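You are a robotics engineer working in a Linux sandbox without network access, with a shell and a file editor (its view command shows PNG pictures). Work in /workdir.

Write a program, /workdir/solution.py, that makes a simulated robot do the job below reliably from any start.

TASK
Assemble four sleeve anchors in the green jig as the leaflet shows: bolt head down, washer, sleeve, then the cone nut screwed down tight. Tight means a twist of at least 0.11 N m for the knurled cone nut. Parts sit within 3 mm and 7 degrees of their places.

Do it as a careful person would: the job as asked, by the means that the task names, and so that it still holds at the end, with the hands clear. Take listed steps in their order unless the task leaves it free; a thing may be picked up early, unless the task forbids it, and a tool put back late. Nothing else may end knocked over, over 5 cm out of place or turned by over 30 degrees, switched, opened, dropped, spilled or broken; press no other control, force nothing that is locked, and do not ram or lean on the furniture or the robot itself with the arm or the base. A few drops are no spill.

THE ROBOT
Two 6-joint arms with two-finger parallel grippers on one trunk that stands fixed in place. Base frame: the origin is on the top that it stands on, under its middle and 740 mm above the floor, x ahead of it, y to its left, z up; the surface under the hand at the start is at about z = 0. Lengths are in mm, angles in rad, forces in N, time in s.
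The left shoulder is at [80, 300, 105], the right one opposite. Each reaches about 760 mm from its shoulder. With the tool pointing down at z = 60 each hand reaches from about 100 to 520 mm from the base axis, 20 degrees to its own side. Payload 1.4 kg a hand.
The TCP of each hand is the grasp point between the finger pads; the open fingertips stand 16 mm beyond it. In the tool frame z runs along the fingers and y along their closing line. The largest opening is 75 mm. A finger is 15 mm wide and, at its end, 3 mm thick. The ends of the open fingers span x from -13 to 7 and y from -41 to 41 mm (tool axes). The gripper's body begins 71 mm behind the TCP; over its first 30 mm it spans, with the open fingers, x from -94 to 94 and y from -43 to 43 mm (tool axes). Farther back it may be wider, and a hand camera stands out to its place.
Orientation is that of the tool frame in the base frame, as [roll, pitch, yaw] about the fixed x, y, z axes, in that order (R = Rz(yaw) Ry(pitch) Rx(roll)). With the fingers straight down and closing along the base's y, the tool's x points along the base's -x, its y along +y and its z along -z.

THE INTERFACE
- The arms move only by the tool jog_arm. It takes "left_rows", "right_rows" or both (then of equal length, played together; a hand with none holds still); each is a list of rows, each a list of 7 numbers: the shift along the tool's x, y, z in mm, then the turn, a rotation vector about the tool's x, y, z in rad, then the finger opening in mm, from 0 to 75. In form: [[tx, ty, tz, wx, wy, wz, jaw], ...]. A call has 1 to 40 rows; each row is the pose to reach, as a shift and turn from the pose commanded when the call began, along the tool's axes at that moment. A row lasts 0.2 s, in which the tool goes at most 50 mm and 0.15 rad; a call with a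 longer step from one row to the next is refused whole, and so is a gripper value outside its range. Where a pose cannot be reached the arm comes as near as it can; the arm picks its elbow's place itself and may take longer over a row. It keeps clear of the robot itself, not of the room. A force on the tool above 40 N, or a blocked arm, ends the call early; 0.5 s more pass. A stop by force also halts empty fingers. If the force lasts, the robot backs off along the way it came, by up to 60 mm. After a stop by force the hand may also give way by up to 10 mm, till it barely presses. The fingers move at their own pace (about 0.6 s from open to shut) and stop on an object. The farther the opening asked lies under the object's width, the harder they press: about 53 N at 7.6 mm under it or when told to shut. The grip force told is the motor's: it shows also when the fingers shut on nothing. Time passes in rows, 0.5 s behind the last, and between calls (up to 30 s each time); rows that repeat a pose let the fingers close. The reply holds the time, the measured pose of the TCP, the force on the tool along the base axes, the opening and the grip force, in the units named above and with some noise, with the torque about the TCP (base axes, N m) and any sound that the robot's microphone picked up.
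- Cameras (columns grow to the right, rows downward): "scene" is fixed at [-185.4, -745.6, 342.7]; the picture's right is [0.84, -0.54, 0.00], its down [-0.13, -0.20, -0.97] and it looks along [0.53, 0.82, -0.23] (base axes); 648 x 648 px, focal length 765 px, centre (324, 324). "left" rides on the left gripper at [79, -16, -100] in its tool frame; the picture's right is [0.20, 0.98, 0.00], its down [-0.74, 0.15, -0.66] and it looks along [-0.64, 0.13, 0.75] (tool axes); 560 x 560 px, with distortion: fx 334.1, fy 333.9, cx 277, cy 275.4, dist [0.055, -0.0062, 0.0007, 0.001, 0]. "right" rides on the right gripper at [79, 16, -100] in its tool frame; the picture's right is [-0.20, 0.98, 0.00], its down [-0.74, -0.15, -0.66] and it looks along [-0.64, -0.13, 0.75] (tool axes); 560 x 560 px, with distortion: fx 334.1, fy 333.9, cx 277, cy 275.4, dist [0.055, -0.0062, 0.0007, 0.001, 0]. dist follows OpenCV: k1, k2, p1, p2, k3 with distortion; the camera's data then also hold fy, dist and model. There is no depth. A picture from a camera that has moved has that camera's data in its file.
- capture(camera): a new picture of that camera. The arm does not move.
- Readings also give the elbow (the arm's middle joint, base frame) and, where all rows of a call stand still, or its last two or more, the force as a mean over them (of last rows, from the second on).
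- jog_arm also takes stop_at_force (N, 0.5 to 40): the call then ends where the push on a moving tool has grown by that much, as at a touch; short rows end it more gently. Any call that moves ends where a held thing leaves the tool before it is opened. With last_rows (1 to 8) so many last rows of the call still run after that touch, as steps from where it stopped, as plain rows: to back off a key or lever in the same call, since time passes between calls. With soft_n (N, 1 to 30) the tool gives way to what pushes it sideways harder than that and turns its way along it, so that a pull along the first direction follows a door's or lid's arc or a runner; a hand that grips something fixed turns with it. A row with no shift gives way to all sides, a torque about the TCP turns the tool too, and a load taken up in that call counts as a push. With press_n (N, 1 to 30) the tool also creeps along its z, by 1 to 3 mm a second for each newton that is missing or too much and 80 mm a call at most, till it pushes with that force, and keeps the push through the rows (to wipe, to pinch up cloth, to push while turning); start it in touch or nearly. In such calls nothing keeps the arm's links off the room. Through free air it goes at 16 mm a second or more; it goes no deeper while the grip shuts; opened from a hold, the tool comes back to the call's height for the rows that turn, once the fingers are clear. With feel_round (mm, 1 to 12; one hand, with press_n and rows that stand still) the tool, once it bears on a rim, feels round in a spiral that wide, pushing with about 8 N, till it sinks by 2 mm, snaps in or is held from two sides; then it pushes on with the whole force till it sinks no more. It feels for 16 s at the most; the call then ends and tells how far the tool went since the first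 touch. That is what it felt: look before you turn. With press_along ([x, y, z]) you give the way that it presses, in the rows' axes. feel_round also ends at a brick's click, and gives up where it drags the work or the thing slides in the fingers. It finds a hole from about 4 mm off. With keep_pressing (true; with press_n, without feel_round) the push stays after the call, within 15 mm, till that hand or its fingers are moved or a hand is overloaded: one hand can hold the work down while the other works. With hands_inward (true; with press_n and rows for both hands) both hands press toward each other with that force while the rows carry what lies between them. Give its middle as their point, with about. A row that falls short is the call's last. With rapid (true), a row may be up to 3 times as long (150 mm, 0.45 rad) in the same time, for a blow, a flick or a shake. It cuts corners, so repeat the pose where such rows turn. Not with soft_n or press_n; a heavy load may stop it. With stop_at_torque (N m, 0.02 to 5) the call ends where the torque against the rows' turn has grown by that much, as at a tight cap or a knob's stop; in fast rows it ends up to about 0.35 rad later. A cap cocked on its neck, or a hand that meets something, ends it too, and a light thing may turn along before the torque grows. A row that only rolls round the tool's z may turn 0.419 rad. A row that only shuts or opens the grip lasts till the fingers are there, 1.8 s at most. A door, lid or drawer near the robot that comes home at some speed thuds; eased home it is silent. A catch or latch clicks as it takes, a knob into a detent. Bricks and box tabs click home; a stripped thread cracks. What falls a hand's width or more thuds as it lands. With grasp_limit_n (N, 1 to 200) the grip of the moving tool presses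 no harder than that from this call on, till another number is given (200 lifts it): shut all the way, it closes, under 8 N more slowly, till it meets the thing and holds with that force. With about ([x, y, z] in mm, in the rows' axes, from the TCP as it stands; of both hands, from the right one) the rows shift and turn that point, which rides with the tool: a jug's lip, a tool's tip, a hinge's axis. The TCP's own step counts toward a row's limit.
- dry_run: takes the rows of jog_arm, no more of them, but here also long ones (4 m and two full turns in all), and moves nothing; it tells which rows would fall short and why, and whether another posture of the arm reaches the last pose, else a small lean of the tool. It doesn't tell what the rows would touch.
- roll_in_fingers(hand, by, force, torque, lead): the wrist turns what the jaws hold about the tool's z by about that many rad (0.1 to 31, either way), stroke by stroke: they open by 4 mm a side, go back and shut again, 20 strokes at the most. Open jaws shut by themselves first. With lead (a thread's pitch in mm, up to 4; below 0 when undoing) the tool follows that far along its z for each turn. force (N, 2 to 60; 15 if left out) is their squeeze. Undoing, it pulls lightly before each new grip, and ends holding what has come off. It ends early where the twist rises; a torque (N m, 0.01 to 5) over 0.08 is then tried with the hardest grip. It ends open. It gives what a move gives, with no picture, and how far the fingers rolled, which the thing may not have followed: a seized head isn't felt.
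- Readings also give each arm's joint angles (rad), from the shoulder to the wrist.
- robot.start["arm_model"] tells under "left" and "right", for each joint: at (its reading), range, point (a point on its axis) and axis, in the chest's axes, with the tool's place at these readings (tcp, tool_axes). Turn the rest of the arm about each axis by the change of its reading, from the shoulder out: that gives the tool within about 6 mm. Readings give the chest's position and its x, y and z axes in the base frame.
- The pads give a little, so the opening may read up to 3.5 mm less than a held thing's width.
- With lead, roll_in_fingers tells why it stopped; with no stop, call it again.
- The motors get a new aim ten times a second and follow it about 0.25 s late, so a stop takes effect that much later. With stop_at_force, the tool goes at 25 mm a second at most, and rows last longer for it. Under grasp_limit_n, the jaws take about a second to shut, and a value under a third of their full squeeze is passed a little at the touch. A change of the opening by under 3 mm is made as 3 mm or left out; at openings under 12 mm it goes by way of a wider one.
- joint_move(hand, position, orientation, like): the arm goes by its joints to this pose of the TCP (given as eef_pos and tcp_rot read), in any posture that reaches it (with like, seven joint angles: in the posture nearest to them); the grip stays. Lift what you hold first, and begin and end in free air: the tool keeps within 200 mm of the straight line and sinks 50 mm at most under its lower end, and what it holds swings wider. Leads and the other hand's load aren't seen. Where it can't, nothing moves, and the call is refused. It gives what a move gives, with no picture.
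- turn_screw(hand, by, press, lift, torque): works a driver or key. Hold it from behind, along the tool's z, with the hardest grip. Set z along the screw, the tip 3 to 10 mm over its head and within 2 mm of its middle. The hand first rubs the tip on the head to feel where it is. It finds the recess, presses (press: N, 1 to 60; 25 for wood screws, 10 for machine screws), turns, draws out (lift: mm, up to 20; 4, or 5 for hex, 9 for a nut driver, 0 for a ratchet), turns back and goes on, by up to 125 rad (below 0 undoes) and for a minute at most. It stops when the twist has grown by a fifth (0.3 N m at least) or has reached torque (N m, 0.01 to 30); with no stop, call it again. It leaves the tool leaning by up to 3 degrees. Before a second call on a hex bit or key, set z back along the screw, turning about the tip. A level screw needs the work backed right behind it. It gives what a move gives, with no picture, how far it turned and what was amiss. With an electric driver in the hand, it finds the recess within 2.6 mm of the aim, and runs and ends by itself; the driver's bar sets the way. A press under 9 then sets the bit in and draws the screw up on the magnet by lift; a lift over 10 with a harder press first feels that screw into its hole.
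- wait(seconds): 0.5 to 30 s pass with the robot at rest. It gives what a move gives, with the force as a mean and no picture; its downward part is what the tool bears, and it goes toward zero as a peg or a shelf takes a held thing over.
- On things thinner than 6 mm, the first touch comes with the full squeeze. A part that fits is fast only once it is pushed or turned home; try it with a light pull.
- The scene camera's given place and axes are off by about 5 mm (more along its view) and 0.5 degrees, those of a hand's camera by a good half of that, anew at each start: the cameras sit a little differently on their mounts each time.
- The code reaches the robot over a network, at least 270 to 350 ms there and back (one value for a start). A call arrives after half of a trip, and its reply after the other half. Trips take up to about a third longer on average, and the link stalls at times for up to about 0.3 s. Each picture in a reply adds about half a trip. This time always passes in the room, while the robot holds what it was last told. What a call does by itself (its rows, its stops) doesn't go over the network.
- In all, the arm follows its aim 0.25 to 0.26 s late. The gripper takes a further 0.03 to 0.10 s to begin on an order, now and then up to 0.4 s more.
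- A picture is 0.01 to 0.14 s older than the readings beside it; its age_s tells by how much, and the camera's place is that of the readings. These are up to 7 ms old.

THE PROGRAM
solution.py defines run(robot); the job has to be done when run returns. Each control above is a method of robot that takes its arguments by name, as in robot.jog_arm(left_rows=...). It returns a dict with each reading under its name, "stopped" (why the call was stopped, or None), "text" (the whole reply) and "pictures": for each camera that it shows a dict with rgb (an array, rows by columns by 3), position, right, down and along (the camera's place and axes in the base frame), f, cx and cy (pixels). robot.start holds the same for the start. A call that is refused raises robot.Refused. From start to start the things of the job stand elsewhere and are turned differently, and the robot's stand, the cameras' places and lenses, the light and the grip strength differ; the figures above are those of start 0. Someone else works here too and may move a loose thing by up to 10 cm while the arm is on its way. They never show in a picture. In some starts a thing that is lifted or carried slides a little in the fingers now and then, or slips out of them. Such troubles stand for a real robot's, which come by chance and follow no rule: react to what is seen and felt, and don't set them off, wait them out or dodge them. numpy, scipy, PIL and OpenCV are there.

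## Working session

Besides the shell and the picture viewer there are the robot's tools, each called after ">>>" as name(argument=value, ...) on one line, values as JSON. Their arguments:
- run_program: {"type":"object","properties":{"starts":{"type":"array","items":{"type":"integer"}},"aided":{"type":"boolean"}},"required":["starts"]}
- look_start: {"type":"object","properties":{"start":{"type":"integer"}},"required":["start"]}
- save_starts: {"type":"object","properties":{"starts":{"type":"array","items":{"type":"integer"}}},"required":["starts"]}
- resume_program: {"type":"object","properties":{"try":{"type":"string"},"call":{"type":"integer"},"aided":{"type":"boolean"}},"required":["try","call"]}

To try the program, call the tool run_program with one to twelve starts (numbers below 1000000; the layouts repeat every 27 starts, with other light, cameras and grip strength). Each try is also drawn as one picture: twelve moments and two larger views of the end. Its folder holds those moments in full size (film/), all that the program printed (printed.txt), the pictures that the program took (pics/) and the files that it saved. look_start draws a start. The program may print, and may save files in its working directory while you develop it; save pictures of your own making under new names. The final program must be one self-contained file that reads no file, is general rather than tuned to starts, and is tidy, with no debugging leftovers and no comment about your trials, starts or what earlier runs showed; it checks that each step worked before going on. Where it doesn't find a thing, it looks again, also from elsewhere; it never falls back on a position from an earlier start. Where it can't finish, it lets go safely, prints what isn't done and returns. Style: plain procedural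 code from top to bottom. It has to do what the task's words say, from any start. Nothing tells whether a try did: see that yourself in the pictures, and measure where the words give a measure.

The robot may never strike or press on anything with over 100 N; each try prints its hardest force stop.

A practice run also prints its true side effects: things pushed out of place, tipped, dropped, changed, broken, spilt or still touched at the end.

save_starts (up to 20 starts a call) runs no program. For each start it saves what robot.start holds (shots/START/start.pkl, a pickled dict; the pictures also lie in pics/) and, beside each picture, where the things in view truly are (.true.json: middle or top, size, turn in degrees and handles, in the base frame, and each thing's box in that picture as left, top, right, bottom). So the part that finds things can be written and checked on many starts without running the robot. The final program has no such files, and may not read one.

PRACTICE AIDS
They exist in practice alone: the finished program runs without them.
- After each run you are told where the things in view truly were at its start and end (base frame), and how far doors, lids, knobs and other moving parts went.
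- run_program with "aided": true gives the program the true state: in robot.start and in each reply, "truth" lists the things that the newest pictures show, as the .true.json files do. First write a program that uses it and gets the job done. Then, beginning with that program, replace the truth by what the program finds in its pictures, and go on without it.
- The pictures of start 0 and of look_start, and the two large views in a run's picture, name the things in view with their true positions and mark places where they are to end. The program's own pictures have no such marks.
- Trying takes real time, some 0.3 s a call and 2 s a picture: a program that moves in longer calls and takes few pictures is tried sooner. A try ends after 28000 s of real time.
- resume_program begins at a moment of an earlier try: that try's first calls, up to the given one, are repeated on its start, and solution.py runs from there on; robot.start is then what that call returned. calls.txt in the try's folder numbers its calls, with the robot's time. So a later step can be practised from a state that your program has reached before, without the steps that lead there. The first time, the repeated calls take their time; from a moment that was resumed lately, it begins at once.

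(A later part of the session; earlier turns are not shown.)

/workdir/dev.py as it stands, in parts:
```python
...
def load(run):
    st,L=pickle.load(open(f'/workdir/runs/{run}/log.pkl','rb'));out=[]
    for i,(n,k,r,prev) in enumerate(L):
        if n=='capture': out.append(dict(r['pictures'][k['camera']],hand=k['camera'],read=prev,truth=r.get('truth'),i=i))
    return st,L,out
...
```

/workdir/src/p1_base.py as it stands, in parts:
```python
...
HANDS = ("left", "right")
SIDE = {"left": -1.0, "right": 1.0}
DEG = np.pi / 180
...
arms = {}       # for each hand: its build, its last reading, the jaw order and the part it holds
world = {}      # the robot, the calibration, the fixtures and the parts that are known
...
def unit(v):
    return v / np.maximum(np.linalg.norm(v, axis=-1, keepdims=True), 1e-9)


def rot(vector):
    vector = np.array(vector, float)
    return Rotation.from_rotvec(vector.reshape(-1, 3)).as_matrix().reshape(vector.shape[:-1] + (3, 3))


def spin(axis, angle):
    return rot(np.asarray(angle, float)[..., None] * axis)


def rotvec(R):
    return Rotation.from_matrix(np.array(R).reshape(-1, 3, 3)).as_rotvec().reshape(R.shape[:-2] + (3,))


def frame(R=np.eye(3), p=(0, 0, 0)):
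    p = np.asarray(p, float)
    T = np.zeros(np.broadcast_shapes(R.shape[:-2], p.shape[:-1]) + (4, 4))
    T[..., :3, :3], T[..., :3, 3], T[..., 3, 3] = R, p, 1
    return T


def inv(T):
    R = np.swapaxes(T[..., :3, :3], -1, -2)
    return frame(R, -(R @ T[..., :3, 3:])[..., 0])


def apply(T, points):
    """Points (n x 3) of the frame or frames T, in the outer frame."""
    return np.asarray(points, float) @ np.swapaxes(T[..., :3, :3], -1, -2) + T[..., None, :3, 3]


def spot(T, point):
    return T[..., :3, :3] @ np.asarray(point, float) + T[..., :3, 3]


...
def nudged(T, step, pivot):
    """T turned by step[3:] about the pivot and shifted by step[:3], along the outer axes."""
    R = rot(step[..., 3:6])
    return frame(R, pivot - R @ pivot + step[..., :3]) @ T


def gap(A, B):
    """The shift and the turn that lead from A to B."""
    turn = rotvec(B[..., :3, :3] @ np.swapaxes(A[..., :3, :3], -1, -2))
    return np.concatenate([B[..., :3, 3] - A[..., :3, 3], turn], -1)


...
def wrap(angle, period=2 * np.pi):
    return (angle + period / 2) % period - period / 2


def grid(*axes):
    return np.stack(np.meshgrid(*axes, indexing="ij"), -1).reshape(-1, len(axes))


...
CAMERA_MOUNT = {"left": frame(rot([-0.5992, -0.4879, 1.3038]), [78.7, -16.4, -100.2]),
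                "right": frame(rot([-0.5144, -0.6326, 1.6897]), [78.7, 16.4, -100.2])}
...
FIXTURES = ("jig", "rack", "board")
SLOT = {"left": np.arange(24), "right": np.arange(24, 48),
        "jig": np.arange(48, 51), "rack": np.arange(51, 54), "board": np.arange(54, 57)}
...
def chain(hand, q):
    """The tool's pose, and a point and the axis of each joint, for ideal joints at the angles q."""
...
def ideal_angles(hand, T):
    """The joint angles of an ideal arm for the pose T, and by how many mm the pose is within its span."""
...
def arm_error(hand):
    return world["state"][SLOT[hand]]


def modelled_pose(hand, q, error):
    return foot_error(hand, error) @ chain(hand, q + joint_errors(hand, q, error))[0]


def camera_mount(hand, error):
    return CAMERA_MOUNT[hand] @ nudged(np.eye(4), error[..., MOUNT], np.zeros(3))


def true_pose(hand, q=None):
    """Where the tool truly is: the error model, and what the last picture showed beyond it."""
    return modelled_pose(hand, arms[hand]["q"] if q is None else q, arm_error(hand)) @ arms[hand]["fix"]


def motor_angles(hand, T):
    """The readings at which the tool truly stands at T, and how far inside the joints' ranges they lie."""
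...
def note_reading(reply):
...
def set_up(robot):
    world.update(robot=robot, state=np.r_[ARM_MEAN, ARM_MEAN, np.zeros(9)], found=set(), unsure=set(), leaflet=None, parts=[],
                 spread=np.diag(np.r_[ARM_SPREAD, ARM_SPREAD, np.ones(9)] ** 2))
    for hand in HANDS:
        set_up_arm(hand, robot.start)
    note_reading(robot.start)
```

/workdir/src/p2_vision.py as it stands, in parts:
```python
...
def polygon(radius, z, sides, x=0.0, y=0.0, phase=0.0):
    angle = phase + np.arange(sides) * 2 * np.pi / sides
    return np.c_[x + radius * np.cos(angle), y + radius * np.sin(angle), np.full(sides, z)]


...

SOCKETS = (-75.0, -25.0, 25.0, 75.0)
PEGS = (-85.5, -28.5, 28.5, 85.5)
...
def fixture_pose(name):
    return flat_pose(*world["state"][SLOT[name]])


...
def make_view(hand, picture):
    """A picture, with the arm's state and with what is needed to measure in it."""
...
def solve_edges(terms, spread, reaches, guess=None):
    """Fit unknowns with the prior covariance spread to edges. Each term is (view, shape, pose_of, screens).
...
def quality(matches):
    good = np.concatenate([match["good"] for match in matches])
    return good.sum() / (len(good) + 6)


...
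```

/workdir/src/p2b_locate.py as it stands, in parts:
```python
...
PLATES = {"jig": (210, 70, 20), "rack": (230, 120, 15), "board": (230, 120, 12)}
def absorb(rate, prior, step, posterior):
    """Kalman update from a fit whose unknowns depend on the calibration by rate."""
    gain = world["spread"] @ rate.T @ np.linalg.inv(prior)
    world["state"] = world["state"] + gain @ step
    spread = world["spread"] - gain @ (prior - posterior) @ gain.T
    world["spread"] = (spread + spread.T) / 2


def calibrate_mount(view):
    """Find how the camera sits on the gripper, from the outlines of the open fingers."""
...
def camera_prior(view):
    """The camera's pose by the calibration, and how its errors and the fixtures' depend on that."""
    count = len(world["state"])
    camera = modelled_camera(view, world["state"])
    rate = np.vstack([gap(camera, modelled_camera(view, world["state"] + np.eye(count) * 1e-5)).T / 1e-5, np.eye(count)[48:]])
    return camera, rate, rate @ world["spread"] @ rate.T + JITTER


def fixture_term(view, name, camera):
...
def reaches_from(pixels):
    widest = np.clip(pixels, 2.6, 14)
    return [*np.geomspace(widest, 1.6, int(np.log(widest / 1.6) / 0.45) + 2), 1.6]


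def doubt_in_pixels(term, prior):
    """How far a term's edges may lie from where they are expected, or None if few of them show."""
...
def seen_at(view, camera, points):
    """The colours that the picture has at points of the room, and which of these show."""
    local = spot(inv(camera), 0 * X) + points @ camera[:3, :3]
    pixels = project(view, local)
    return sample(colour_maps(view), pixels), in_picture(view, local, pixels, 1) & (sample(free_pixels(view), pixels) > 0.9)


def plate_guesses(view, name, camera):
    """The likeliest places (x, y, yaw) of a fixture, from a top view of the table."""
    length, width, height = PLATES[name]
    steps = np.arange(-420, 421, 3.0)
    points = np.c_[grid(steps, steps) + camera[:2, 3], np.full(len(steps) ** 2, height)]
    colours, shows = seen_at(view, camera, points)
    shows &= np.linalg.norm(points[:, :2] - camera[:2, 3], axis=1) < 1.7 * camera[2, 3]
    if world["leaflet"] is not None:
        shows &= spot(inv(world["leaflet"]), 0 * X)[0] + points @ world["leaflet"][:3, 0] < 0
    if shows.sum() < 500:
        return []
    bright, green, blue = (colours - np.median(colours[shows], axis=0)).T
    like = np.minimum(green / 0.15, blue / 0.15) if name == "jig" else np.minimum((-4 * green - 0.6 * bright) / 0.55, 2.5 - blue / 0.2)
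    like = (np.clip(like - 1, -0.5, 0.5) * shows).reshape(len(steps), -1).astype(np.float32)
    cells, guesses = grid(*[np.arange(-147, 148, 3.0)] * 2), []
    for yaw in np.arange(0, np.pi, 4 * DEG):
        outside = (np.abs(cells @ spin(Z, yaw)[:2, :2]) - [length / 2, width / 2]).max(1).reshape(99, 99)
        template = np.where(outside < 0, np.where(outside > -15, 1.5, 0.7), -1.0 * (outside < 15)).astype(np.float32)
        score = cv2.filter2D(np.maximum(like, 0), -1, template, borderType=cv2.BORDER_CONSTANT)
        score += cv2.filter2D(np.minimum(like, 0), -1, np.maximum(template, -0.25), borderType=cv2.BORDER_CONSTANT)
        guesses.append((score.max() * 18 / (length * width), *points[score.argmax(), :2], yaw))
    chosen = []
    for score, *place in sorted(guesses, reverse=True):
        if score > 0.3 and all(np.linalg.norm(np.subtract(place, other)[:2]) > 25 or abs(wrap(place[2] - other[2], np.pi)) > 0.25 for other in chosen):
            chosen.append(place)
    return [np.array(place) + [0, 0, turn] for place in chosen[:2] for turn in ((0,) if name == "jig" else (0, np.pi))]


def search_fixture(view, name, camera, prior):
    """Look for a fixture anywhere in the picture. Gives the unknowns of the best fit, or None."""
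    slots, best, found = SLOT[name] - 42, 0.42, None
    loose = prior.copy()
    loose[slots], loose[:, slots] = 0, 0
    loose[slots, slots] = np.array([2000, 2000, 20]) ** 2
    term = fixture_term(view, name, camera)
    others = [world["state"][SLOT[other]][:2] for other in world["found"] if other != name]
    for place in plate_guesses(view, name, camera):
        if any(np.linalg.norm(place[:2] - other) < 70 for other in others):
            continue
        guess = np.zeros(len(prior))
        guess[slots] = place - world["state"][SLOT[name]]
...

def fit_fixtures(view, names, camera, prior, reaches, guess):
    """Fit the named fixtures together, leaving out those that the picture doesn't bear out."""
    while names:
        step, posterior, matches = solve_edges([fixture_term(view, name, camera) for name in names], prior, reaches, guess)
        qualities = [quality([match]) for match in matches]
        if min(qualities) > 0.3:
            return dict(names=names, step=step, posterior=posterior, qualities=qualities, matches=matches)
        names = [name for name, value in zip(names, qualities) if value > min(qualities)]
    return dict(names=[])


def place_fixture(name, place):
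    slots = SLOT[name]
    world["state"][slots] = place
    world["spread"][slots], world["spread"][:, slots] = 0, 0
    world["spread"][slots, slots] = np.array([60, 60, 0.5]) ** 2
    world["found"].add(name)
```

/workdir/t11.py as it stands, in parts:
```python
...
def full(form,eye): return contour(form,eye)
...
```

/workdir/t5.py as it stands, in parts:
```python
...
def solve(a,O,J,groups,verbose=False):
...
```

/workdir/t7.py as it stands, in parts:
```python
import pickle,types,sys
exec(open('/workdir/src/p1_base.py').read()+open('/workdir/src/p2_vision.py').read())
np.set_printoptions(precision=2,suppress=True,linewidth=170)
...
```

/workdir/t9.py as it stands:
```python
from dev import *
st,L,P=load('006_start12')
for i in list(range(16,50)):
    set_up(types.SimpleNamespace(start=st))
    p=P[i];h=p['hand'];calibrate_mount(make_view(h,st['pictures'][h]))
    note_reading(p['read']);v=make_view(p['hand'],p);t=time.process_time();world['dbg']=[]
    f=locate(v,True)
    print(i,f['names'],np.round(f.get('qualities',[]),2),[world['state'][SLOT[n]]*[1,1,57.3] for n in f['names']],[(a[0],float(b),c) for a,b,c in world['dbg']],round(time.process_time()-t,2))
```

```bash
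cd /workdir; cat > src/p3_motion.py <<'E'

# ---------------------------------------------------------------- clearance
# The arm and its load are balls (x, y, z, radius). All else is blocks with rounded upright corners.

def balls_along(a, b, count):
    return np.linspace(a, b, count)


def finger_balls():
    levels = np.array([13.6, 10, 6, 1, -5, -12, -20, -29, -39, -50])
    radius = np.interp(-levels, [-14, 12, 40, 55], [1.7, 3.9, 9.6, 12.5])
    back = np.interp(-levels, [-15, 12, 38, 50], [-6.8, -28, -52, -78]) + radius
    rows = [balls_along([6.5 - r, r, z, r], [x, r, z, r], 5) for z, r, x in zip(levels, radius, back)]
    return np.vstack(rows + [[[-82, 8, -61, 9], [-82, 20, -61, 9]]])


FINGER_BALLS = finger_balls()
BODY_BALLS = np.vstack([np.c_[grid([-82, -60, -38, -16, -3], [-31, -10, 10, 31]), np.tile([-74, 13], (20, 1))],
                        [[-44, 0, -105, 33], [-44, 0, -140, 33], [-78, 0, -100, 21]]])
PART_BALLS = {
    "bolt": np.vstack([balls_along([0, 0, 8, 6], [0, 0, 74.5, 6], 10), np.c_[polygon(7, 4, 6), np.full(6, 4)]]),
    "washer": np.c_[polygon(13, 2, 14), np.full(14, 2)],
    "sleeve": np.vstack([balls_along([0, 0, 9, 9], [0, 0, 49, 9], 6)] + [np.c_[polygon(6, z, 6), np.full(6, 3)] for z in (3, 55)]),
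    "nut": np.vstack([np.c_[polygon(4.4, 3, 6), np.full(6, 3)], np.c_[polygon(5.4, 16, 6), np.full(6, 4)], [[0, 0, 10, 9.3]]])}


def tool_balls(hand, opening, load=None):
    """The gripper and its camera, and a load (kind, pose in the tool's frame)."""
    finger, camera = FINGER_BALLS + [0, opening / 2, 0, 0], CAMERA_MOUNT[hand][:3, 3]
    balls = [finger, finger * [1, -1, 1, 1], BODY_BALLS, balls_along([-5, camera[1] / 3, -125, 8], [*camera, 8], 6),
             [[*(camera + [2, 0, -3]), 18]]]
    if load is not None:
        balls.append(np.c_[apply(load[1], PART_BALLS[load[0]][:, :3]), PART_BALLS[load[0]][:, 3]])
    return np.vstack(balls)


def link_balls(hand, q):
    points = chain(hand, q)[1]
    elbow, wrist, centre = points[..., 2, :], points[..., 3, :], points[..., 4, :]
    centres = np.stack([centre, wrist] + [wrist + (elbow - wrist) * share for share in (0.25, 0.5, 0.75, 1)], -2)
    return centres, np.array([50, 48, 40, 38, 42, 55.0])


def block(pose, half, corner=0.0, owner=None, tool_only=False):
    half = np.array(half, float)
    return dict(back=inv(pose), middle=pose[:3, 3], half=half, corner=corner, owner=owner, tool_only=tool_only,
                extent=np.abs(pose[:3, :3]) @ half)


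def column(pose, radius, low, high, owner=None, tool_only=False):
    middle = pose @ frame(p=[0, 0, (low + high) / 2])
    return block(middle, [radius, radius, (high - low) / 2], radius, owner, tool_only)


def part_blocks(part, pose):
    spans = {"bolt": [(6.2, 0, 80.5), (11, 0, 8)], "washer": [(15, 0, 4)], "sleeve": [(9, 0, 58)], "nut": [(9.4, 0, 20)]}
    return [column(pose, *span, owner=part) for span in spans[part["kind"]]]


def obstacles(hand):
    """All that the arm has to keep clear of. Till the table has been looked over, it keeps high and near."""
    other = HANDS[hand == "left"]
    blocks = [block(frame(p=[0, 0, -500]), [2000, 2000, 500 + world["ceiling"]], owner="table"),
              column(np.eye(4), 56, 0, 150), column(frame(p=[-20, 0, 0]), 50, 150, 800)]
    blocks += [column(frame(p=arms[name]["foot"] * [1, 1, 0]), 58, 0, 160, tool_only=name == hand) for name in HANDS]
    if world["leaflet"] is None:
        blocks.append(block(frame(p=[885, 0, 0]), [500, 2000, 2000]))
    else:
        blocks.append(block(world["leaflet"] @ frame(spin(Y, LEAN)) @ frame(p=[96, 0, 130]), [100, 218, 160]))
    pieces = {"jig": [(0, 0, 105, 35, 20, 0)] + [(x, 0, 18, 18, 28, 18) for x in SOCKETS],
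              "rack": [(0, 0, 115, 60, 12, 0), (0, 32, 110, 20, 28, 0)] + [(x, -32, 5, 5, 24, 5) for x in PEGS],
              "board": [(0, 0, 115, 60, 12, 0)] + [(x, y, 5, 5, top, 5) for x in PEGS for y, top in ((32, 31), (-32, 18))]}
    for name in sorted(world["found"]):
        blocks += [block(fixture_pose(name) @ frame(p=[x, y, top / 2]), [a, b, top / 2], corner, name)
                   for x, y, a, b, top, corner in pieces[name]]
    for part in world["parts"]:
        if part["pose"] is not None:
            blocks += part_blocks(part, part["pose"])
    blocks.append(block(true_pose(other) @ frame(p=[0, 0, -75]), [100, 70, 95], 40, other))
    blocks += [block(frame(p=centre), [radius] * 3, radius, other) for centre, radius in zip(*link_balls(other, arms[other]["q"]))]
    return blocks


def block_distance(box, points):
    local = np.abs(points @ box["back"][:3, :3].T + box["back"][:3, 3]) - box["half"]
    flat = local[..., :2] + box["corner"]
    side = np.linalg.norm(np.maximum(flat, 0), axis=-1) + np.minimum(flat.max(-1), 0) - box["corner"]
    return np.hypot(np.maximum(side, 0), np.maximum(local[..., 2], 0)) + np.minimum(np.maximum(side, local[..., 2]), 0)


def clearances(hand, q, balls, blocks, far=25.0):
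    """For each posture (rows) the clearance from each block, and last from the arm's own upper arm."""
    tool = apply(true_pose(hand, q), balls[:, :3])
    links, thick = link_balls(hand, q)
    out = np.full((len(q), len(blocks) + 1), far)
    for centres, radii, is_tool in ((tool, balls[:, 3], True), (links, thick, False)):
        low, high = (centres - radii[:, None]).min(1) - far, (centres + radii[:, None]).max(1) + far
        for k, box in enumerate(blocks):
            near = np.flatnonzero(((low < box["middle"] + box["extent"]) & (high > box["middle"] - box["extent"])).all(1))
            if len(near) and (is_tool or not box["tool_only"]):
                out[near, k] = np.minimum(out[near, k], (block_distance(box, centres[near]) - radii).min(1))
    points = chain(hand, q)[1]
    upper, offset = points[:, 2:3] - points[:, 1:2], tool - points[:, 1:2]
    share = np.clip((offset * upper).sum(-1) / (upper ** 2).sum(-1), 0, 1)
    out[:, -1] = np.minimum((np.linalg.norm(offset - share[..., None] * upper, axis=-1) - balls[:, 3]).min(1) - 48, far)
    return out


def load_of(hand):
    part = arms[hand]["held"]
    return None if part is None else (part["kind"], part["grip"])


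# ---------------------------------------------------------------- moving

class Trouble(Exception):
    """A step could not be done as planned."""


def play(hand, q, jaw=None, free=True, **options):
    """Take the arm through the postures q, one to a row. With free, the tool is known to touch nothing."""
    arm, reply = arms[hand], None
    arm["jaw"] = arm["jaw"] if jaw is None else float(np.clip(jaw, 0, 75))
    for first in range(0, len(q), 40):
        poses = chain(hand, np.array(q[first:first + 40]))[0]
        steps = inv(arm["aim"]) @ poses
        rows = np.c_[steps[:, :3, 3], rotvec(steps[:, :3, :3]), np.full(len(steps), arm["jaw"])]
        reply = note_reading(world["robot"].jog_arm(**{hand + "_rows": rows.tolist()}, **options))
        miss = gap(poses[-1], arm["read"])
        if reply["stopped"]:
            arm["aim"] = arm["read"]
            break
        arm["aim"] = nudged(poses[-1], miss * 0.25 * (free and np.abs(miss[:3]).max() < 6), poses[-1][:3, 3])
    return reply


def aimed(hand):
    return ideal_angles(hand, arms[hand]["aim"])[0]


def paced(hand, path, step, turn=0.11):
    """Postures along a path of postures, one to a row, starting and ending gently."""
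    poses = chain(hand, path)[0]
    moves = gap(poses[:-1], poses[1:])
    rows = np.maximum(np.linalg.norm(moves[:, :3], axis=1) / step, np.linalg.norm(moves[:, 3:], axis=1) / turn)
    rows = np.r_[0, np.cumsum(np.maximum(rows, np.abs(np.diff(path, axis=0)).max(1) / 0.14) + 1e-9)]
    count = int(rows[-1] + 1.9) if rows[-1] > 1 else 1
    speed = np.minimum(1, np.minimum(np.arange(count) + 1.2, count - np.arange(count)) / 2)
    along = np.cumsum(speed) / speed.sum() * rows[-1]
    return np.stack([np.interp(along, rows, joint) for joint in path.T], 1)


def straight(hand, A, B, count=12):
    """The postures, and the room that the joints have left, along a straight way of the tool."""
    way = gap(A, B)
    return motor_angles(hand, nudged(A, np.linspace(0, 1, count)[:, None] * way, A[:3, 3]))


def glide(hand, T, step=12.0, jaw=None, free=True, **options):
    """Move the tool in a straight line to the true pose T."""
    path, room = straight(hand, true_pose(hand, aimed(hand)), T)
    if room[-1] < -0.02:
        raise Trouble("a pose is out of reach")
    limits = arms[hand]["range"]
    return play(hand, paced(hand, np.clip(path, limits[:, 0], limits[:, 1]), step), jaw, free, **options)


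def way_through(corners, count=36):
    """A smooth path from the first to the last of four postures, drawn toward the middle two."""
    t = np.linspace(0, 1, count)[:, None]
    weights = np.hstack([(1 - t) ** 3, 3 * t * (1 - t) ** 2, 3 * t * t * (1 - t), t ** 3])
    return weights @ corners


def find_way(hand, goal, opening, margin=14.0):
    """A clear path of postures to the goal, or None. Near its ends it may be as close to things as they are."""
    start, limits, blocks = aimed(hand), arms[hand]["range"], obstacles(hand)
    balls = tool_balls(hand, opening, load_of(hand))
    ends = clearances(hand, np.array([start, goal]), balls, blocks)
    raise_tool, rng = np.array([0, -0.3, -0.05, 0.15, 0, 0]), world["random"]
    for scatter, count in ((0, 1), (0.05, 14), (0.15, 24), (0.3, 30), (0.5, 30)):
        shares = np.array([1, 2]) / 3 if count == 1 else np.sort(rng.uniform(-0.1, 1.1, (count, 2)))
        inner = start + shares.reshape(count, 2, 1) * (goal - start) + rng.normal(size=(count, 2, 6)) * scatter * [0.6, 0.6, 1, 1, 0.7, 1]
        inner += rng.uniform(0, 1, (count, 2, 1)) * raise_tool * (count > 1) * (1 + 3 * scatter)
        inner = np.clip(inner, limits[:, 0] + 0.03, limits[:, 1] - 0.03)
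        paths = way_through(np.concatenate([np.tile(start, (count, 1, 1)), inner, np.tile(goal, (count, 1, 1))], 1))
        places = chain(hand, paths)[0][..., :3, 3]
        strides = np.linalg.norm(np.diff(places, axis=1), axis=-1) + 60 * np.abs(np.diff(paths, axis=1)).max(-1)
        for k in np.argsort(strides.sum(1)):
            done = np.r_[0, np.cumsum(strides[k])]
            along = np.linspace(0, done[-1], int(done[-1] / 7) + 3)
            path = np.stack([np.interp(along, done, joint) for joint in paths[k].T], 1)
            need = np.minimum(ends[0] + 0.2 * along[:, None], ends[1] + 0.2 * along[::-1, None]) - 1.5
            need = np.minimum(np.minimum(need, margin), np.where(ends[0] < 0, ends[0] - 2, margin))
            if (clearances(hand, path, balls, blocks) >= need).all() and ideal_angles(hand, chain(hand, path)[0])[1].min() > 4:
                return path
    return None


def travel(hand, T, jaw=None):
    """Take the tool to the true pose T by a clear way."""
    arm = arms[hand]
    arm["fix"] = np.eye(4)
    goal, room = motor_angles(hand, T)
    path = find_way(hand, goal, max(arm["opening"], jaw or 0)) if room > -0.01 else None
    if path is None:
        raise Trouble("there is no clear way")
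    reply = play(hand, paced(hand, path, 30.0), jaw)
    if reply["stopped"] or np.linalg.norm(true_pose(hand)[:3, 3] - T[:3, 3]) > 10:
        raise Trouble("the arm did not get there: %s" % reply["stopped"])


def feasible(hand, poses, balls, blocks, margin):
    """The postures for many poses of the tool, and the least clearance of each; below 0 where out of reach."""
    q, room = motor_angles(hand, poses)
    clear, reach = np.full(len(q), -1.0), room > margin
    if reach.any():
        clear[reach] = clearances(hand, q[reach], balls, blocks).min(1)
    return q, clear, room


def effort(hand, q):
    return np.abs((q - arms[hand]["q"]) * [1.5, 1, 1, 1, 1, 0.7]).max(-1)


def view_poses(hand, target, distance, heading=None):
    """Tool poses that show the target, the best first. heading is the way that the camera should face."""
    rng, count = world["random"], 700
    lean = rng.normal(size=(count, 3)) * [0.3, 0.3, 0]
    R = rot(lean) @ spin(Z, rng.uniform(-np.pi, np.pi, count)) @ spin(Y, np.pi)
    mount = camera_mount(hand, arm_error(hand))
    ray = R @ mount[:3, :3] @ unit(np.array([0, -0.45, 1]))
    poses = frame(R, target - ray * distance * rng.uniform(0.85, 1.15, (count, 1)) - R @ mount[:3, 3])
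    q, clear, _ = feasible(hand, poses, tool_balls(hand, 75, load_of(hand)), obstacles(hand), 0.04)
    cost = 0.3 * effort(hand, q) + 1.2 * np.arccos(-ray[:, 2])
    if heading is not None:
        cost += 0.6 * np.abs(wrap(np.arctan2(-R[:, 1, 0], -R[:, 0, 0]) - heading))
    return [poses[k] for k in np.argsort(cost) if clear[k] > 16]


def look(hand, search=False):
    view = make_view(hand, world["robot"].capture(camera=hand)["pictures"][hand])
    locate(view, search)
    return view


def look_at(hand, target, distance, heading=None, search=False):
    """Go where the camera shows the target and take a picture. Gives None where the arm can't."""
    for T in view_poses(hand, np.array(target, float), distance, heading)[:3]:
        try:
            travel(hand, T, None if arms[hand]["held"] else 75)
        except Trouble:
            continue
        return look(hand, search)
    return None
E
python - <<'E'
s=open('src/p1_base.py').read()
s=s.replace('''leaflet=None, parts=[],
''','''leaflet=None, parts=[],
                 ceiling=105.0, hints={}, random=np.random.default_rng(1),
''').replace('''    note_reading(robot.start)
''','''    note_reading(robot.start)
    for arm in arms.values():
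        arm["aim"] = arm["read"]
''').replace('''    """T turned by step[3:] about''','''    """T turned by step[3:6] about''').replace("pivot - R @ pivot + step","pivot - (R @ pivot[..., None])[..., 0] + step")
open('src/p1_base.py','w').write(s)
s=open('src/p2b_locate.py').read()
a=s.index('def plate_guesses');b=s.index('def fit_fixtures')
s=s[:a]+'''def plate_guesses(view, name, camera):
    """The likeliest places (x, y, yaw) of a fixture's plate, from a top view of the table."""
    length, width, height = PLATES[name]
    steps = np.arange(-420, 421, 3.0)
    points = np.c_[grid(steps, steps) + camera[:2, 3], np.full(len(steps) ** 2, height)]
    colours, shows = seen_at(view, camera, points)
    shows &= np.linalg.norm(points[:, :2] - camera[:2, 3], axis=1) < 2 * camera[2, 3]
    if world["leaflet"] is not None:
        shows &= local_points(world["leaflet"], points)[:, 0] < 0
    _, green, blue = colours.T
    wood = shows & (blue < -0.2)
    if wood.sum() < 300:
        return []
    green = green - np.percentile(green[wood & (green < 0.25)] if (wood & (green < 0.25)).any() else green, 65)
    if name == "jig":
        like = np.clip(np.minimum(green / 0.12 - 1, (blue + 0.2) / 0.1), -0.5, 0.5)
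    else:
        like = np.clip(-green / 0.05 - 1, -0.5, 0.5)
        like = np.where(blue < -0.2, like, np.minimum(like, 0))
    like = (like * shows).reshape(len(steps), -1).astype(np.float32)
    cells, guesses = grid(*[np.arange(-147, 148, 3.0)] * 2), []
    for yaw in np.arange(0, np.pi, 4 * DEG):
        outside = (np.abs(cells @ spin(Z, yaw)[:2, :2]) - [length / 2, width / 2]).max(1).reshape(99, 99)
        template = np.where(outside < 0, np.where(outside > -15, 1.3, 0.75), -1.0 * (outside < 15)).astype(np.float32)
        score = cv2.filter2D(np.maximum(like, 0), -1, template, borderType=cv2.BORDER_CONSTANT)
        score += cv2.filter2D(np.minimum(like, 0), -1, np.maximum(template, -0.25), borderType=cv2.BORDER_CONSTANT)
        guesses.append((score.max() * 18 / (length * width), *points[score.argmax(), :2], yaw))
    chosen = []
    for score, *place in sorted(guesses, reverse=True):
        apart = [np.hypot(*np.subtract(place, other)[:2]) > 25 or abs(wrap(place[2] - other[2], np.pi)) > 0.25 for other in chosen]
        if score > 0.25 and all(apart):
            chosen.append(np.array(place))
    return chosen[:3]


def search_fixture(view, names, camera, prior, skip):
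    """Look all over the picture for one of some fixtures that have the same plate, but not where those in skip are.

    Gives its name and the unknowns of its fit, or None.
    """
    best, found = 0.5, None
    for place in plate_guesses(view, names[0], camera):
        if any(np.linalg.norm(place[:2] - world["state"][SLOT[other]][:2]) < 80 for other in skip):
            continue
        world["hints"].setdefault(names[0], []).append(place[:2])
        for name, turn in [(name, turn) for name in names for turn in (0, np.pi)][:1 if "jig" in names else 4]:
            slots, loose, guess = SLOT[name] - 42, prior.copy(), np.zeros(len(prior))
            loose[slots], loose[:, slots] = 0, 0
            loose[slots, slots] = np.array([2000, 2000, 20]) ** 2
            guess[slots] = place + [0, 0, turn] - world["state"][SLOT[name]]
            guess[slots[2]] = wrap(guess[slots[2]], np.pi if name == "jig" else 2 * np.pi)
            step, _, (match,) = solve_edges([fixture_term(view, name, camera)], loose, reaches_from(12), guess)
            rim = match["points"][match["good"] > 0.4, :2] / PLATES[name][:2] * 2
            whole = min((rim > 0.97).sum(0).min(), (rim < -0.97).sum(0).min()) >= 3
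            world.setdefault("dbg", []).append((name, round(quality([match]), 2), whole))
            if quality([match]) > best:
                best, found = quality([match]), (name, step) if whole else None
    return found


def locate(view, search=False):
    """Fit the camera and the fixtures to a picture, and correct the calibration by it.

    With search, fixtures that are unknown or not where they were are looked for all over the picture.
    """
    hand = view["hand"]
    view["mount"] = camera_mount(hand, arm_error(hand))
    camera, rate, prior = camera_prior(view)
    doubts = {name: doubt_in_pixels(fixture_term(view, name, camera), prior) for name in FIXTURES if name in world["found"]}
    due = [name for name in doubts if doubts[name] is not None]
    names = [name for name in due if doubts[name] < 4.5]
    reaches = reaches_from(2.5 * max([doubts[name] for name in names] + [0]))
    fit = fit_fixtures(view, names, camera, prior, reaches, np.zeros(len(prior)))
    for alike in (("jig",), ("rack", "board")) if search else ():
        if all(name in fit["names"] for name in alike):
            continue
        found = search_fixture(view, alike, camera, prior, fit["names"])
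        if found is None or found[0] in fit["names"]:
            continue
        (name, step), slots = found, SLOT[found[0]] - 42
        tried = fit_fixtures(view, [name] if name in world["found"] else [], camera, prior, (3, 2, 1.6), step)
        if tried["names"] and tried["step"] @ np.linalg.solve(prior, tried["step"]) < 45:
            step = tried["step"]
        else:
            place_fixture(name, world["state"][SLOT[name]] + step[slots])
            camera, rate, prior = camera_prior(view)
            step[slots] = 0
        fit = fit_fixtures(view, fit["names"] + [name], camera, prior, reaches_from(5), step)
    view.update(pose=camera, fixtures=fit["names"], missed=[name for name in due if name not in fit["names"]])
    arms[hand]["fix"] = np.eye(4)
    if fit["names"]:
        absorb(rate, prior, fit["step"], fit["posterior"])
        view.update(pose=nudged(camera, fit["step"], camera[:3, 3]), mount=camera_mount(hand, arm_error(hand)))
        arms[hand]["fix"] = inv(modelled_pose(hand, view["q"], arm_error(hand))) @ view["pose"] @ inv(view["mount"])
    return fit


'''+s[b:]
s=s.replace('''    local = spot(inv(camera), 0 * X) + points @ camera[:3, :3]
''','''    local = local_points(camera, points)
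''')
open('src/p2b_locate.py','w').write(s)
s=open('src/p1_base.py').read()
s=s.replace('''def spot(T, point):''','''def local_points(T, points):
    return (points - T[:3, 3]) @ T[:3, :3]


def spot(T, point):''').replace("found=set(), unsure=set(), ","found=set(), ")
open('src/p1_base.py','w').write(s)
s=open('src/p2_vision.py').read()
s=s.replace("SOCKETS = (","LEAN = 20 * DEG\nSOCKETS = (")
open('src/p2_vision.py','w').write(s)
E
cat > src/zdev.py <<'E'


# ---- development logging (not part of the final program)
import pickle, copy, time, traceback
_LOG = []
_run = run
def say(*a): print('[%6.1f]' % _LOG[-1]['t'] if _LOG else '', *a, flush=True)
class _Robot:
    def __init__(s, robot): s.robot = robot; s.start = robot.start; s.Refused = robot.Refused; s.t = 0
    def __getattr__(s, name):
        def call(**k):
            snap = copy.deepcopy(({a: b for a, b in world.items() if a not in ('robot', 'views')}, arms)) if name == 'capture' else None
            r = getattr(s.robot, name)(**k); s.t = r.get('t', s.t)
            e = {a: b for a, b in r.items() if a != 'pictures'}
            e['pictures'] = {c: {a: b for a, b in p.items() if a != 'rgb'} for c, p in r.get('pictures', {}).items()}
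            _LOG.append(dict(name=name, args=k, reply=e, snap=snap, t=s.t, cpu=time.process_time()))
            if r.get('stopped'): say('call', len(_LOG), 'STOPPED', r['stopped'])
            return r
        return call
def run(robot):
    np.set_printoptions(precision=2, suppress=True, linewidth=200)
    try: _run(_Robot(robot))
    finally:
        st = dict(robot.start); st['pictures'] = {c: {a: b for a, b in p.items() if a != 'rgb'} for c, p in st.get('pictures', {}).items()}
        pickle.dump((st, _LOG, {a: b for a, b in world.items() if a not in ('robot', 'views')}), open('log.pkl', 'wb'))
        say('cpu', round(time.process_time()), 'calls', len(_LOG))
E
cat > src/e5.py <<'E'

def run(robot):
    set_up(robot)
    for h in HANDS: say(h,calibrate_mount(make_view(h,robot.start['pictures'][h])))
    def rep(v,tag):
        if v is None: say(tag,'no view');return
        say(tag,v['hand'],'fix',v['fixtures'],'missed',v['missed'],[(a[0],float(b),bool(c)) for a,b,c in world.get('dbg',[])],v['pose'][:3,3]);world['dbg']=[]
    for h,ys in (('left',(320,160,20,450)),('right',(-240,-120,-350,30))):
        for y in ys: rep(look_at(h,[240,y,0],330,0.,True),y)
        for name in (('rack','jig') if h=='left' else ('board','jig')):
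            for head in (-1.1,1.1,0):
                if name in world['found']: rep(look_at(h,fixture_pose(name)[:3,3],300,head,True),name)
        rep(look_at(h,[380,100 if h=='left' else -60,0],360,0.,False),'leaflet')
        rep(look_at(h,[240,-SIDE[h]*330,0],330,0.,False),'park')
    say(world['state'][48:]*([1,1,57.3]*3))
E
cat > mk.sh <<'E'
cd /workdir; f="src/p1_base.py src/p2_vision.py src/p2b_locate.py"; [ -f src/p2c_parts.py ] && f="$f src/p2c_parts.py"; cat $f src/p3_motion.py "$@" src/zdev.py > solution.py; python -m py_compile solution.py
E
sh mk.sh src/e5.py
cat > fake.py <<'E'
# kinematic stand-in for dry tests of motion code: returns commanded poses and a fixed picture
import pickle,numpy as np,sys,time
from scipy.spatial.transform import Rotation
import solution as S
class Fake:
    Refused=ValueError
    def __init__(s,n): s.start=pickle.load(open(f'/workdir/shots/{n}/start.pkl','rb'));s.r=dict(s.start);s.T={h:S.frame(Rotation.from_euler('xyz',s.r[h+'_tcp_rot']).as_matrix(),s.r[h+'_eef_pos']) for h in S.HANDS}
    def jog_arm(s,**k):
        s.r=dict(s.r,stopped=None)
        for h in S.HANDS:
            if h+'_rows' in k:
                R=np.array(k[h+'_rows']);T=s.T[h]@S.frame(S.rot(R[:,3:6]),R[:,:3]);g=S.gap(np.vstack([s.T[h][None],T[:-1]]),T)
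                assert np.linalg.norm(g[:,:3],axis=1).max()<50 and np.linalg.norm(g[:,3:],axis=1).max()<.15,g
                s.T[h]=T[-1];s.r[h+'_eef_pos']=T[-1][:3,3];s.r[h+'_tcp_rot']=Rotation.from_matrix(T[-1][:3,:3]).as_euler('xyz');s.r['t']+=.2*len(R)+.8;s.r[h+'_opening']=R[-1,6]
        return s.r
    def capture(s,camera): p=dict(s.start['pictures'][camera]);p['rgb']=p['rgb']*0+128;return dict(pictures={camera:p})
import os;os.chdir('/tmp');S.run(Fake(int(sys.argv[1])))
E
python fake.py 6; python t9.py | sed 's/array//g;s/np.//g' | cut -c1-200
```

```text
 left True
 right True
[   2.4] 320 left fix [] missed [] [] [114.32 323.74 262.08]
[   4.4] 160 left fix [] missed [] [] [161.44 224.83 277.43]
[   6.6] 20 left fix [] missed [] [] [195.49  90.87 306.46]
[   9.8] 450 left fix [] missed [] [] [156.79 365.72 274.31]
[  12.6] leaflet left fix [] missed [] [] [183.17 173.98 310.65]
[  15.2] park left fix [] missed [] [] [122.61 361.44 261.41]
[  17.4] -240 right fix [] missed [] [] [ 157.26 -263.6   273.84]
[  19.2] -120 right fix [] missed [] [] [ 167.48 -181.2   282.73]
[  22.4] -350 right fix [] missed [] [] [ 133.48 -327.44  268.59]
[  25.4] 30 right fix [] missed [] [] [175.12 -60.01 272.62]
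[  27.4] leaflet right fix [] missed [] [] [160.55 -64.55 288.33]
[  30.0] park right fix [] missed [] [] [ 113.05 -263.08  243.62]
[  30.0] [0. 0. 0. 0. 0. 0. 0. 0. 0.]
[  30.0] cpu 1 calls 24
16 [] [] [] [('r', 0.3, False_), ('r', 0.86, False_), ('b', 0.41, True_), ('b', 0.37, True_), ('r', 0.24, True_), ('r', 0.25, False_), ('b', 0.24, True_), ('b', 0.26, False_), ('r', 0.21, False_), ('r
17 [] [] [] [('r', 0.35, False_), ('r', 0.81, False_), ('b', 0.48, False_), ('b', 0.49, False_), ('r', 0.22, False_), ('r', 0.25, False_), ('b', 0.23, False_), ('b', 0.29, False_), ('r', 0.23, False_)
18 [] [] [] [('r', 0.25, True_), ('r', 0.43, False_), ('b', 0.29, False_), ('b', 0.27, True_), ('r', 0.24, True_), ('r', 0.3, False_), ('b', 0.25, True_), ('b', 0.25, True_), ('r', 0.21, False_), ('r'
19 [] [] [] [('r', 0.26, True_), ('r', 0.85, False_), ('b', 0.33, True_), ('b', 0.33, True_), ('r', 0.22, False_), ('r', 0.25, False_), ('b', 0.24, False_), ('b', 0.23, False_), ('r', 0.24, False_), (
20 [] [] [] [('r', 0.36, False_), ('r', 0.85, False_), ('b', 0.68, False_), ('b', 0.64, False_), ('r', 0.24, False_), ('r', 0.24, False_), ('b', 0.23, False_), ('b', 0.24, False_), ('r', 0.19, False_)
21 [] [] [] [('r', 0.31, True_), ('r', 0.9, False_), ('b', 0.39, True_), ('b', 0.39, True_), ('r', 0.23, True_), ('r', 0.26, False_), ('b', 0.24, True_), ('b', 0.22, True_), ('r', 0.21, False_), ('r',
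22 ['rack'] [0.86] [([270.41, 276.43, -84.17])] [('r', 0.39, False_), ('r', 0.86, True_), ('b', 0.55, True_), ('b', 0.5, True_), ('r', 0.22, False_), ('r', 0.22, False_), ('b', 0.27, False_), ('b', 0.
23 ['rack'] [0.87] [([273.86, 280.13, -84.16])] [('r', 0.33, False_), ('r', 0.87, True_), ('b', 0.67, True_), ('b', 0.62, False_), ('r', 0.18, False_), ('r', 0.22, False_), ('b', 0.17, False_), ('b', 
24 [] [] [] [('r', 0.28, False_), ('r', 0.26, False_), ('b', 0.36, False_), ('b', 0.32, False_), ('r', 0.21, False_), ('r', 0.21, False_), ('b', 0.2, False_), ('b', 0.2, True_), ('r', 0.2, False_), ('
25 [] [] [] [('j', 0.87, False_), ('r', 0.44, False_), ('r', 0.84, False_), ('b', 0.67, False_), ('b', 0.62, False_), ('r', 0.24, False_), ('r', 0.2, False_), ('b', 0.26, False_), ('b', 0.25, False_),
26 [] [] [] [('r', 0.26, True_), ('r', 0.89, False_), ('b', 0.3, False_), ('b', 0.32, True_), ('r', 0.19, False_), ('r', 0.28, False_), ('b', 0.26, False_), ('b', 0.24, False_), ('r', 0.26, False_), (
27 [] [] [] [('r', 0.43, False_), ('r', 0.84, False_), ('b', 0.49, False_), ('b', 0.58, False_), ('r', 0.24, False_), ('r', 0.22, False_), ('b', 0.28, False_), ('b', 0.26, False_), ('r', 0.22, False_)
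28 [] [] [] [('r', 0.34, False_), ('r', 0.89, False_), ('b', 0.45, False_), ('b', 0.49, False_), ('r', 0.22, False_), ('r', 0.22, False_), ('b', 0.25, False_), ('b', 0.25, False_), ('r', 0.23, False_)
29 [] [] [] [('j', 0.84, False_), ('r', 0.4, False_), ('r', 0.89, False_), ('b', 0.61, False_), ('b', 0.53, False_), ('r', 0.24, False_), ('r', 0.28, False_), ('b', 0.26, False_), ('b', 0.26, False_),
30 ['board'] [0.58] [([ 255.07, -231.3 ,  -95.07])] [('j', 0.38, False_), ('j', 0.37, False_), ('r', 0.4, True_), ('r', 0.34, False_), ('b', 0.51, True_), ('b', 0.53, True_), ('r', 0.22, False_), ('r'
31 ['board'] [0.69] [([ 264.32, -230.72,  -95.17])] [('r', 0.38, True_), ('r', 0.37, False_), ('b', 0.6, True_), ('b', 0.7, True_), ('r', 0.19, False_), ('r', 0.23, False_), ('b', 0.24, False_), ('b',
32 ['board'] [0.52] [([ 246.4 , -239.76,  -92.83])] [('r', 0.37, False_), ('r', 0.35, False_), ('b', 0.49, True_), ('b', 0.52, True_), ('r', 0.25, False_), ('r', 0.28, False_), ('b', 0.28, True_), ('b
33 [] [] [] [('r', 0.38, False_), ('r', 0.5, False_), ('b', 0.66, False_), ('b', 0.8, False_), ('r', 0.28, False_), ('r', 0.25, False_), ('b', 0.27, False_), ('b', 0.3, False_), ('r', 0.25, False_), (
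34 [] [] [] [('j', 0.4, False_), ('j', 0.34, False_), ('r', 0.46, False_), ('r', 0.32, False_), ('b', 0.33, False_), ('b', 0.37, False_), ('r', 0.29, False_), ('r', 0.27, False_), ('b', 0.27, False_),
35 [] [] [] [('j', 0.39, False_), ('j', 0.49, False_), ('j', 0.43, False_), ('r', 0.39, False_), ('r', 0.41, False_), ('b', 0.64, False_), ('b', 0.76, False_), ('r', 0.23, False_), ('r', 0.27, False_)
36 [] [] [] [('r', 0.36, False_), ('r', 0.52, False_), ('b', 0.58, False_), ('b', 0.76, False_), ('r', 0.25, False_), ('r', 0.25, False_), ('b', 0.24, False_), ('b', 0.25, False_), ('r', 0.32, False_)
37 [] [] [] [('r', 0.4, True_), ('r', 0.41, False_), ('b', 0.48, True_), ('b', 0.49, True_), ('r', 0.21, False_), ('r', 0.23, False_), ('b', 0.25, False_), ('b', 0.24, True_), ('r', 0.24, False_), ('r
38 ['board'] [0.76] [([ 269.74, -233.64,  -95.68])] [('r', 0.41, True_), ('r', 0.44, True_), ('b', 0.67, True_), ('b', 0.76, True_), ('r', 0.23, False_), ('r', 0.24, False_), ('b', 0.26, False_), ('b'
39 [] [] [] [('r', 0.49, False_), ('r', 0.46, False_), ('b', 0.53, False_), ('b', 0.47, False_), ('r', 0.27, False_), ('r', 0.25, False_), ('b', 0.26, False_), ('b', 0.26, False_), ('r', 0.24, False_)
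40 [] [] [] [('j', 0.41, False_), ('j', 0.37, False_), ('j', 0.37, False_), ('r', 0.29, False_), ('r', 0.3, False_), ('b', 0.34, False_), ('b', 0.35, False_), ('r', 0.24, False_), ('r', 0.26, False_),
41 [] [] [] [('j', 0.4, False_), ('j', 0.33, False_), ('j', 0.35, False_), ('r', 0.3, False_), ('r', 0.27, False_), ('b', 0.32, False_), ('b', 0.39, False_), ('r', 0.25, False_), ('r', 0.26, False_), 
42 [] [] [] [('r', 0.39, False_), ('r', 0.49, False_), ('b', 0.67, False_), ('b', 0.76, False_), ('r', 0.2, False_), ('r', 0.24, False_), ('b', 0.22, False_), ('b', 0.21, False_), ('r', 0.32, False_),
43 [] [] [] [('j', 0.38, False_), ('j', 0.35, False_), ('j', 0.31, False_)] 0.65
44 [] [] [] [('r', 0.42, False_), ('r', 0.45, False_), ('b', 0.55, False_), ('b', 0.52, False_), ('r', 0.22, False_), ('r', 0.21, False_), ('b', 0.25, False_), ('b', 0.21, False_), ('r', 0.2, False_),
45 [] [] [] [('r', 0.29, True_), ('r', 0.34, False_), ('b', 0.39, True_), ('b', 0.42, True_)] 0.61
46 [] [] [] [] 0.57
47 [] [] [] [('r', 0.37, False_), ('r', 0.56, False_), ('b', 0.65, False_), ('b', 0.66, False_)] 0.59
48 [] [] [] [] 0.55
49 [] [] [] [] 0.55
```

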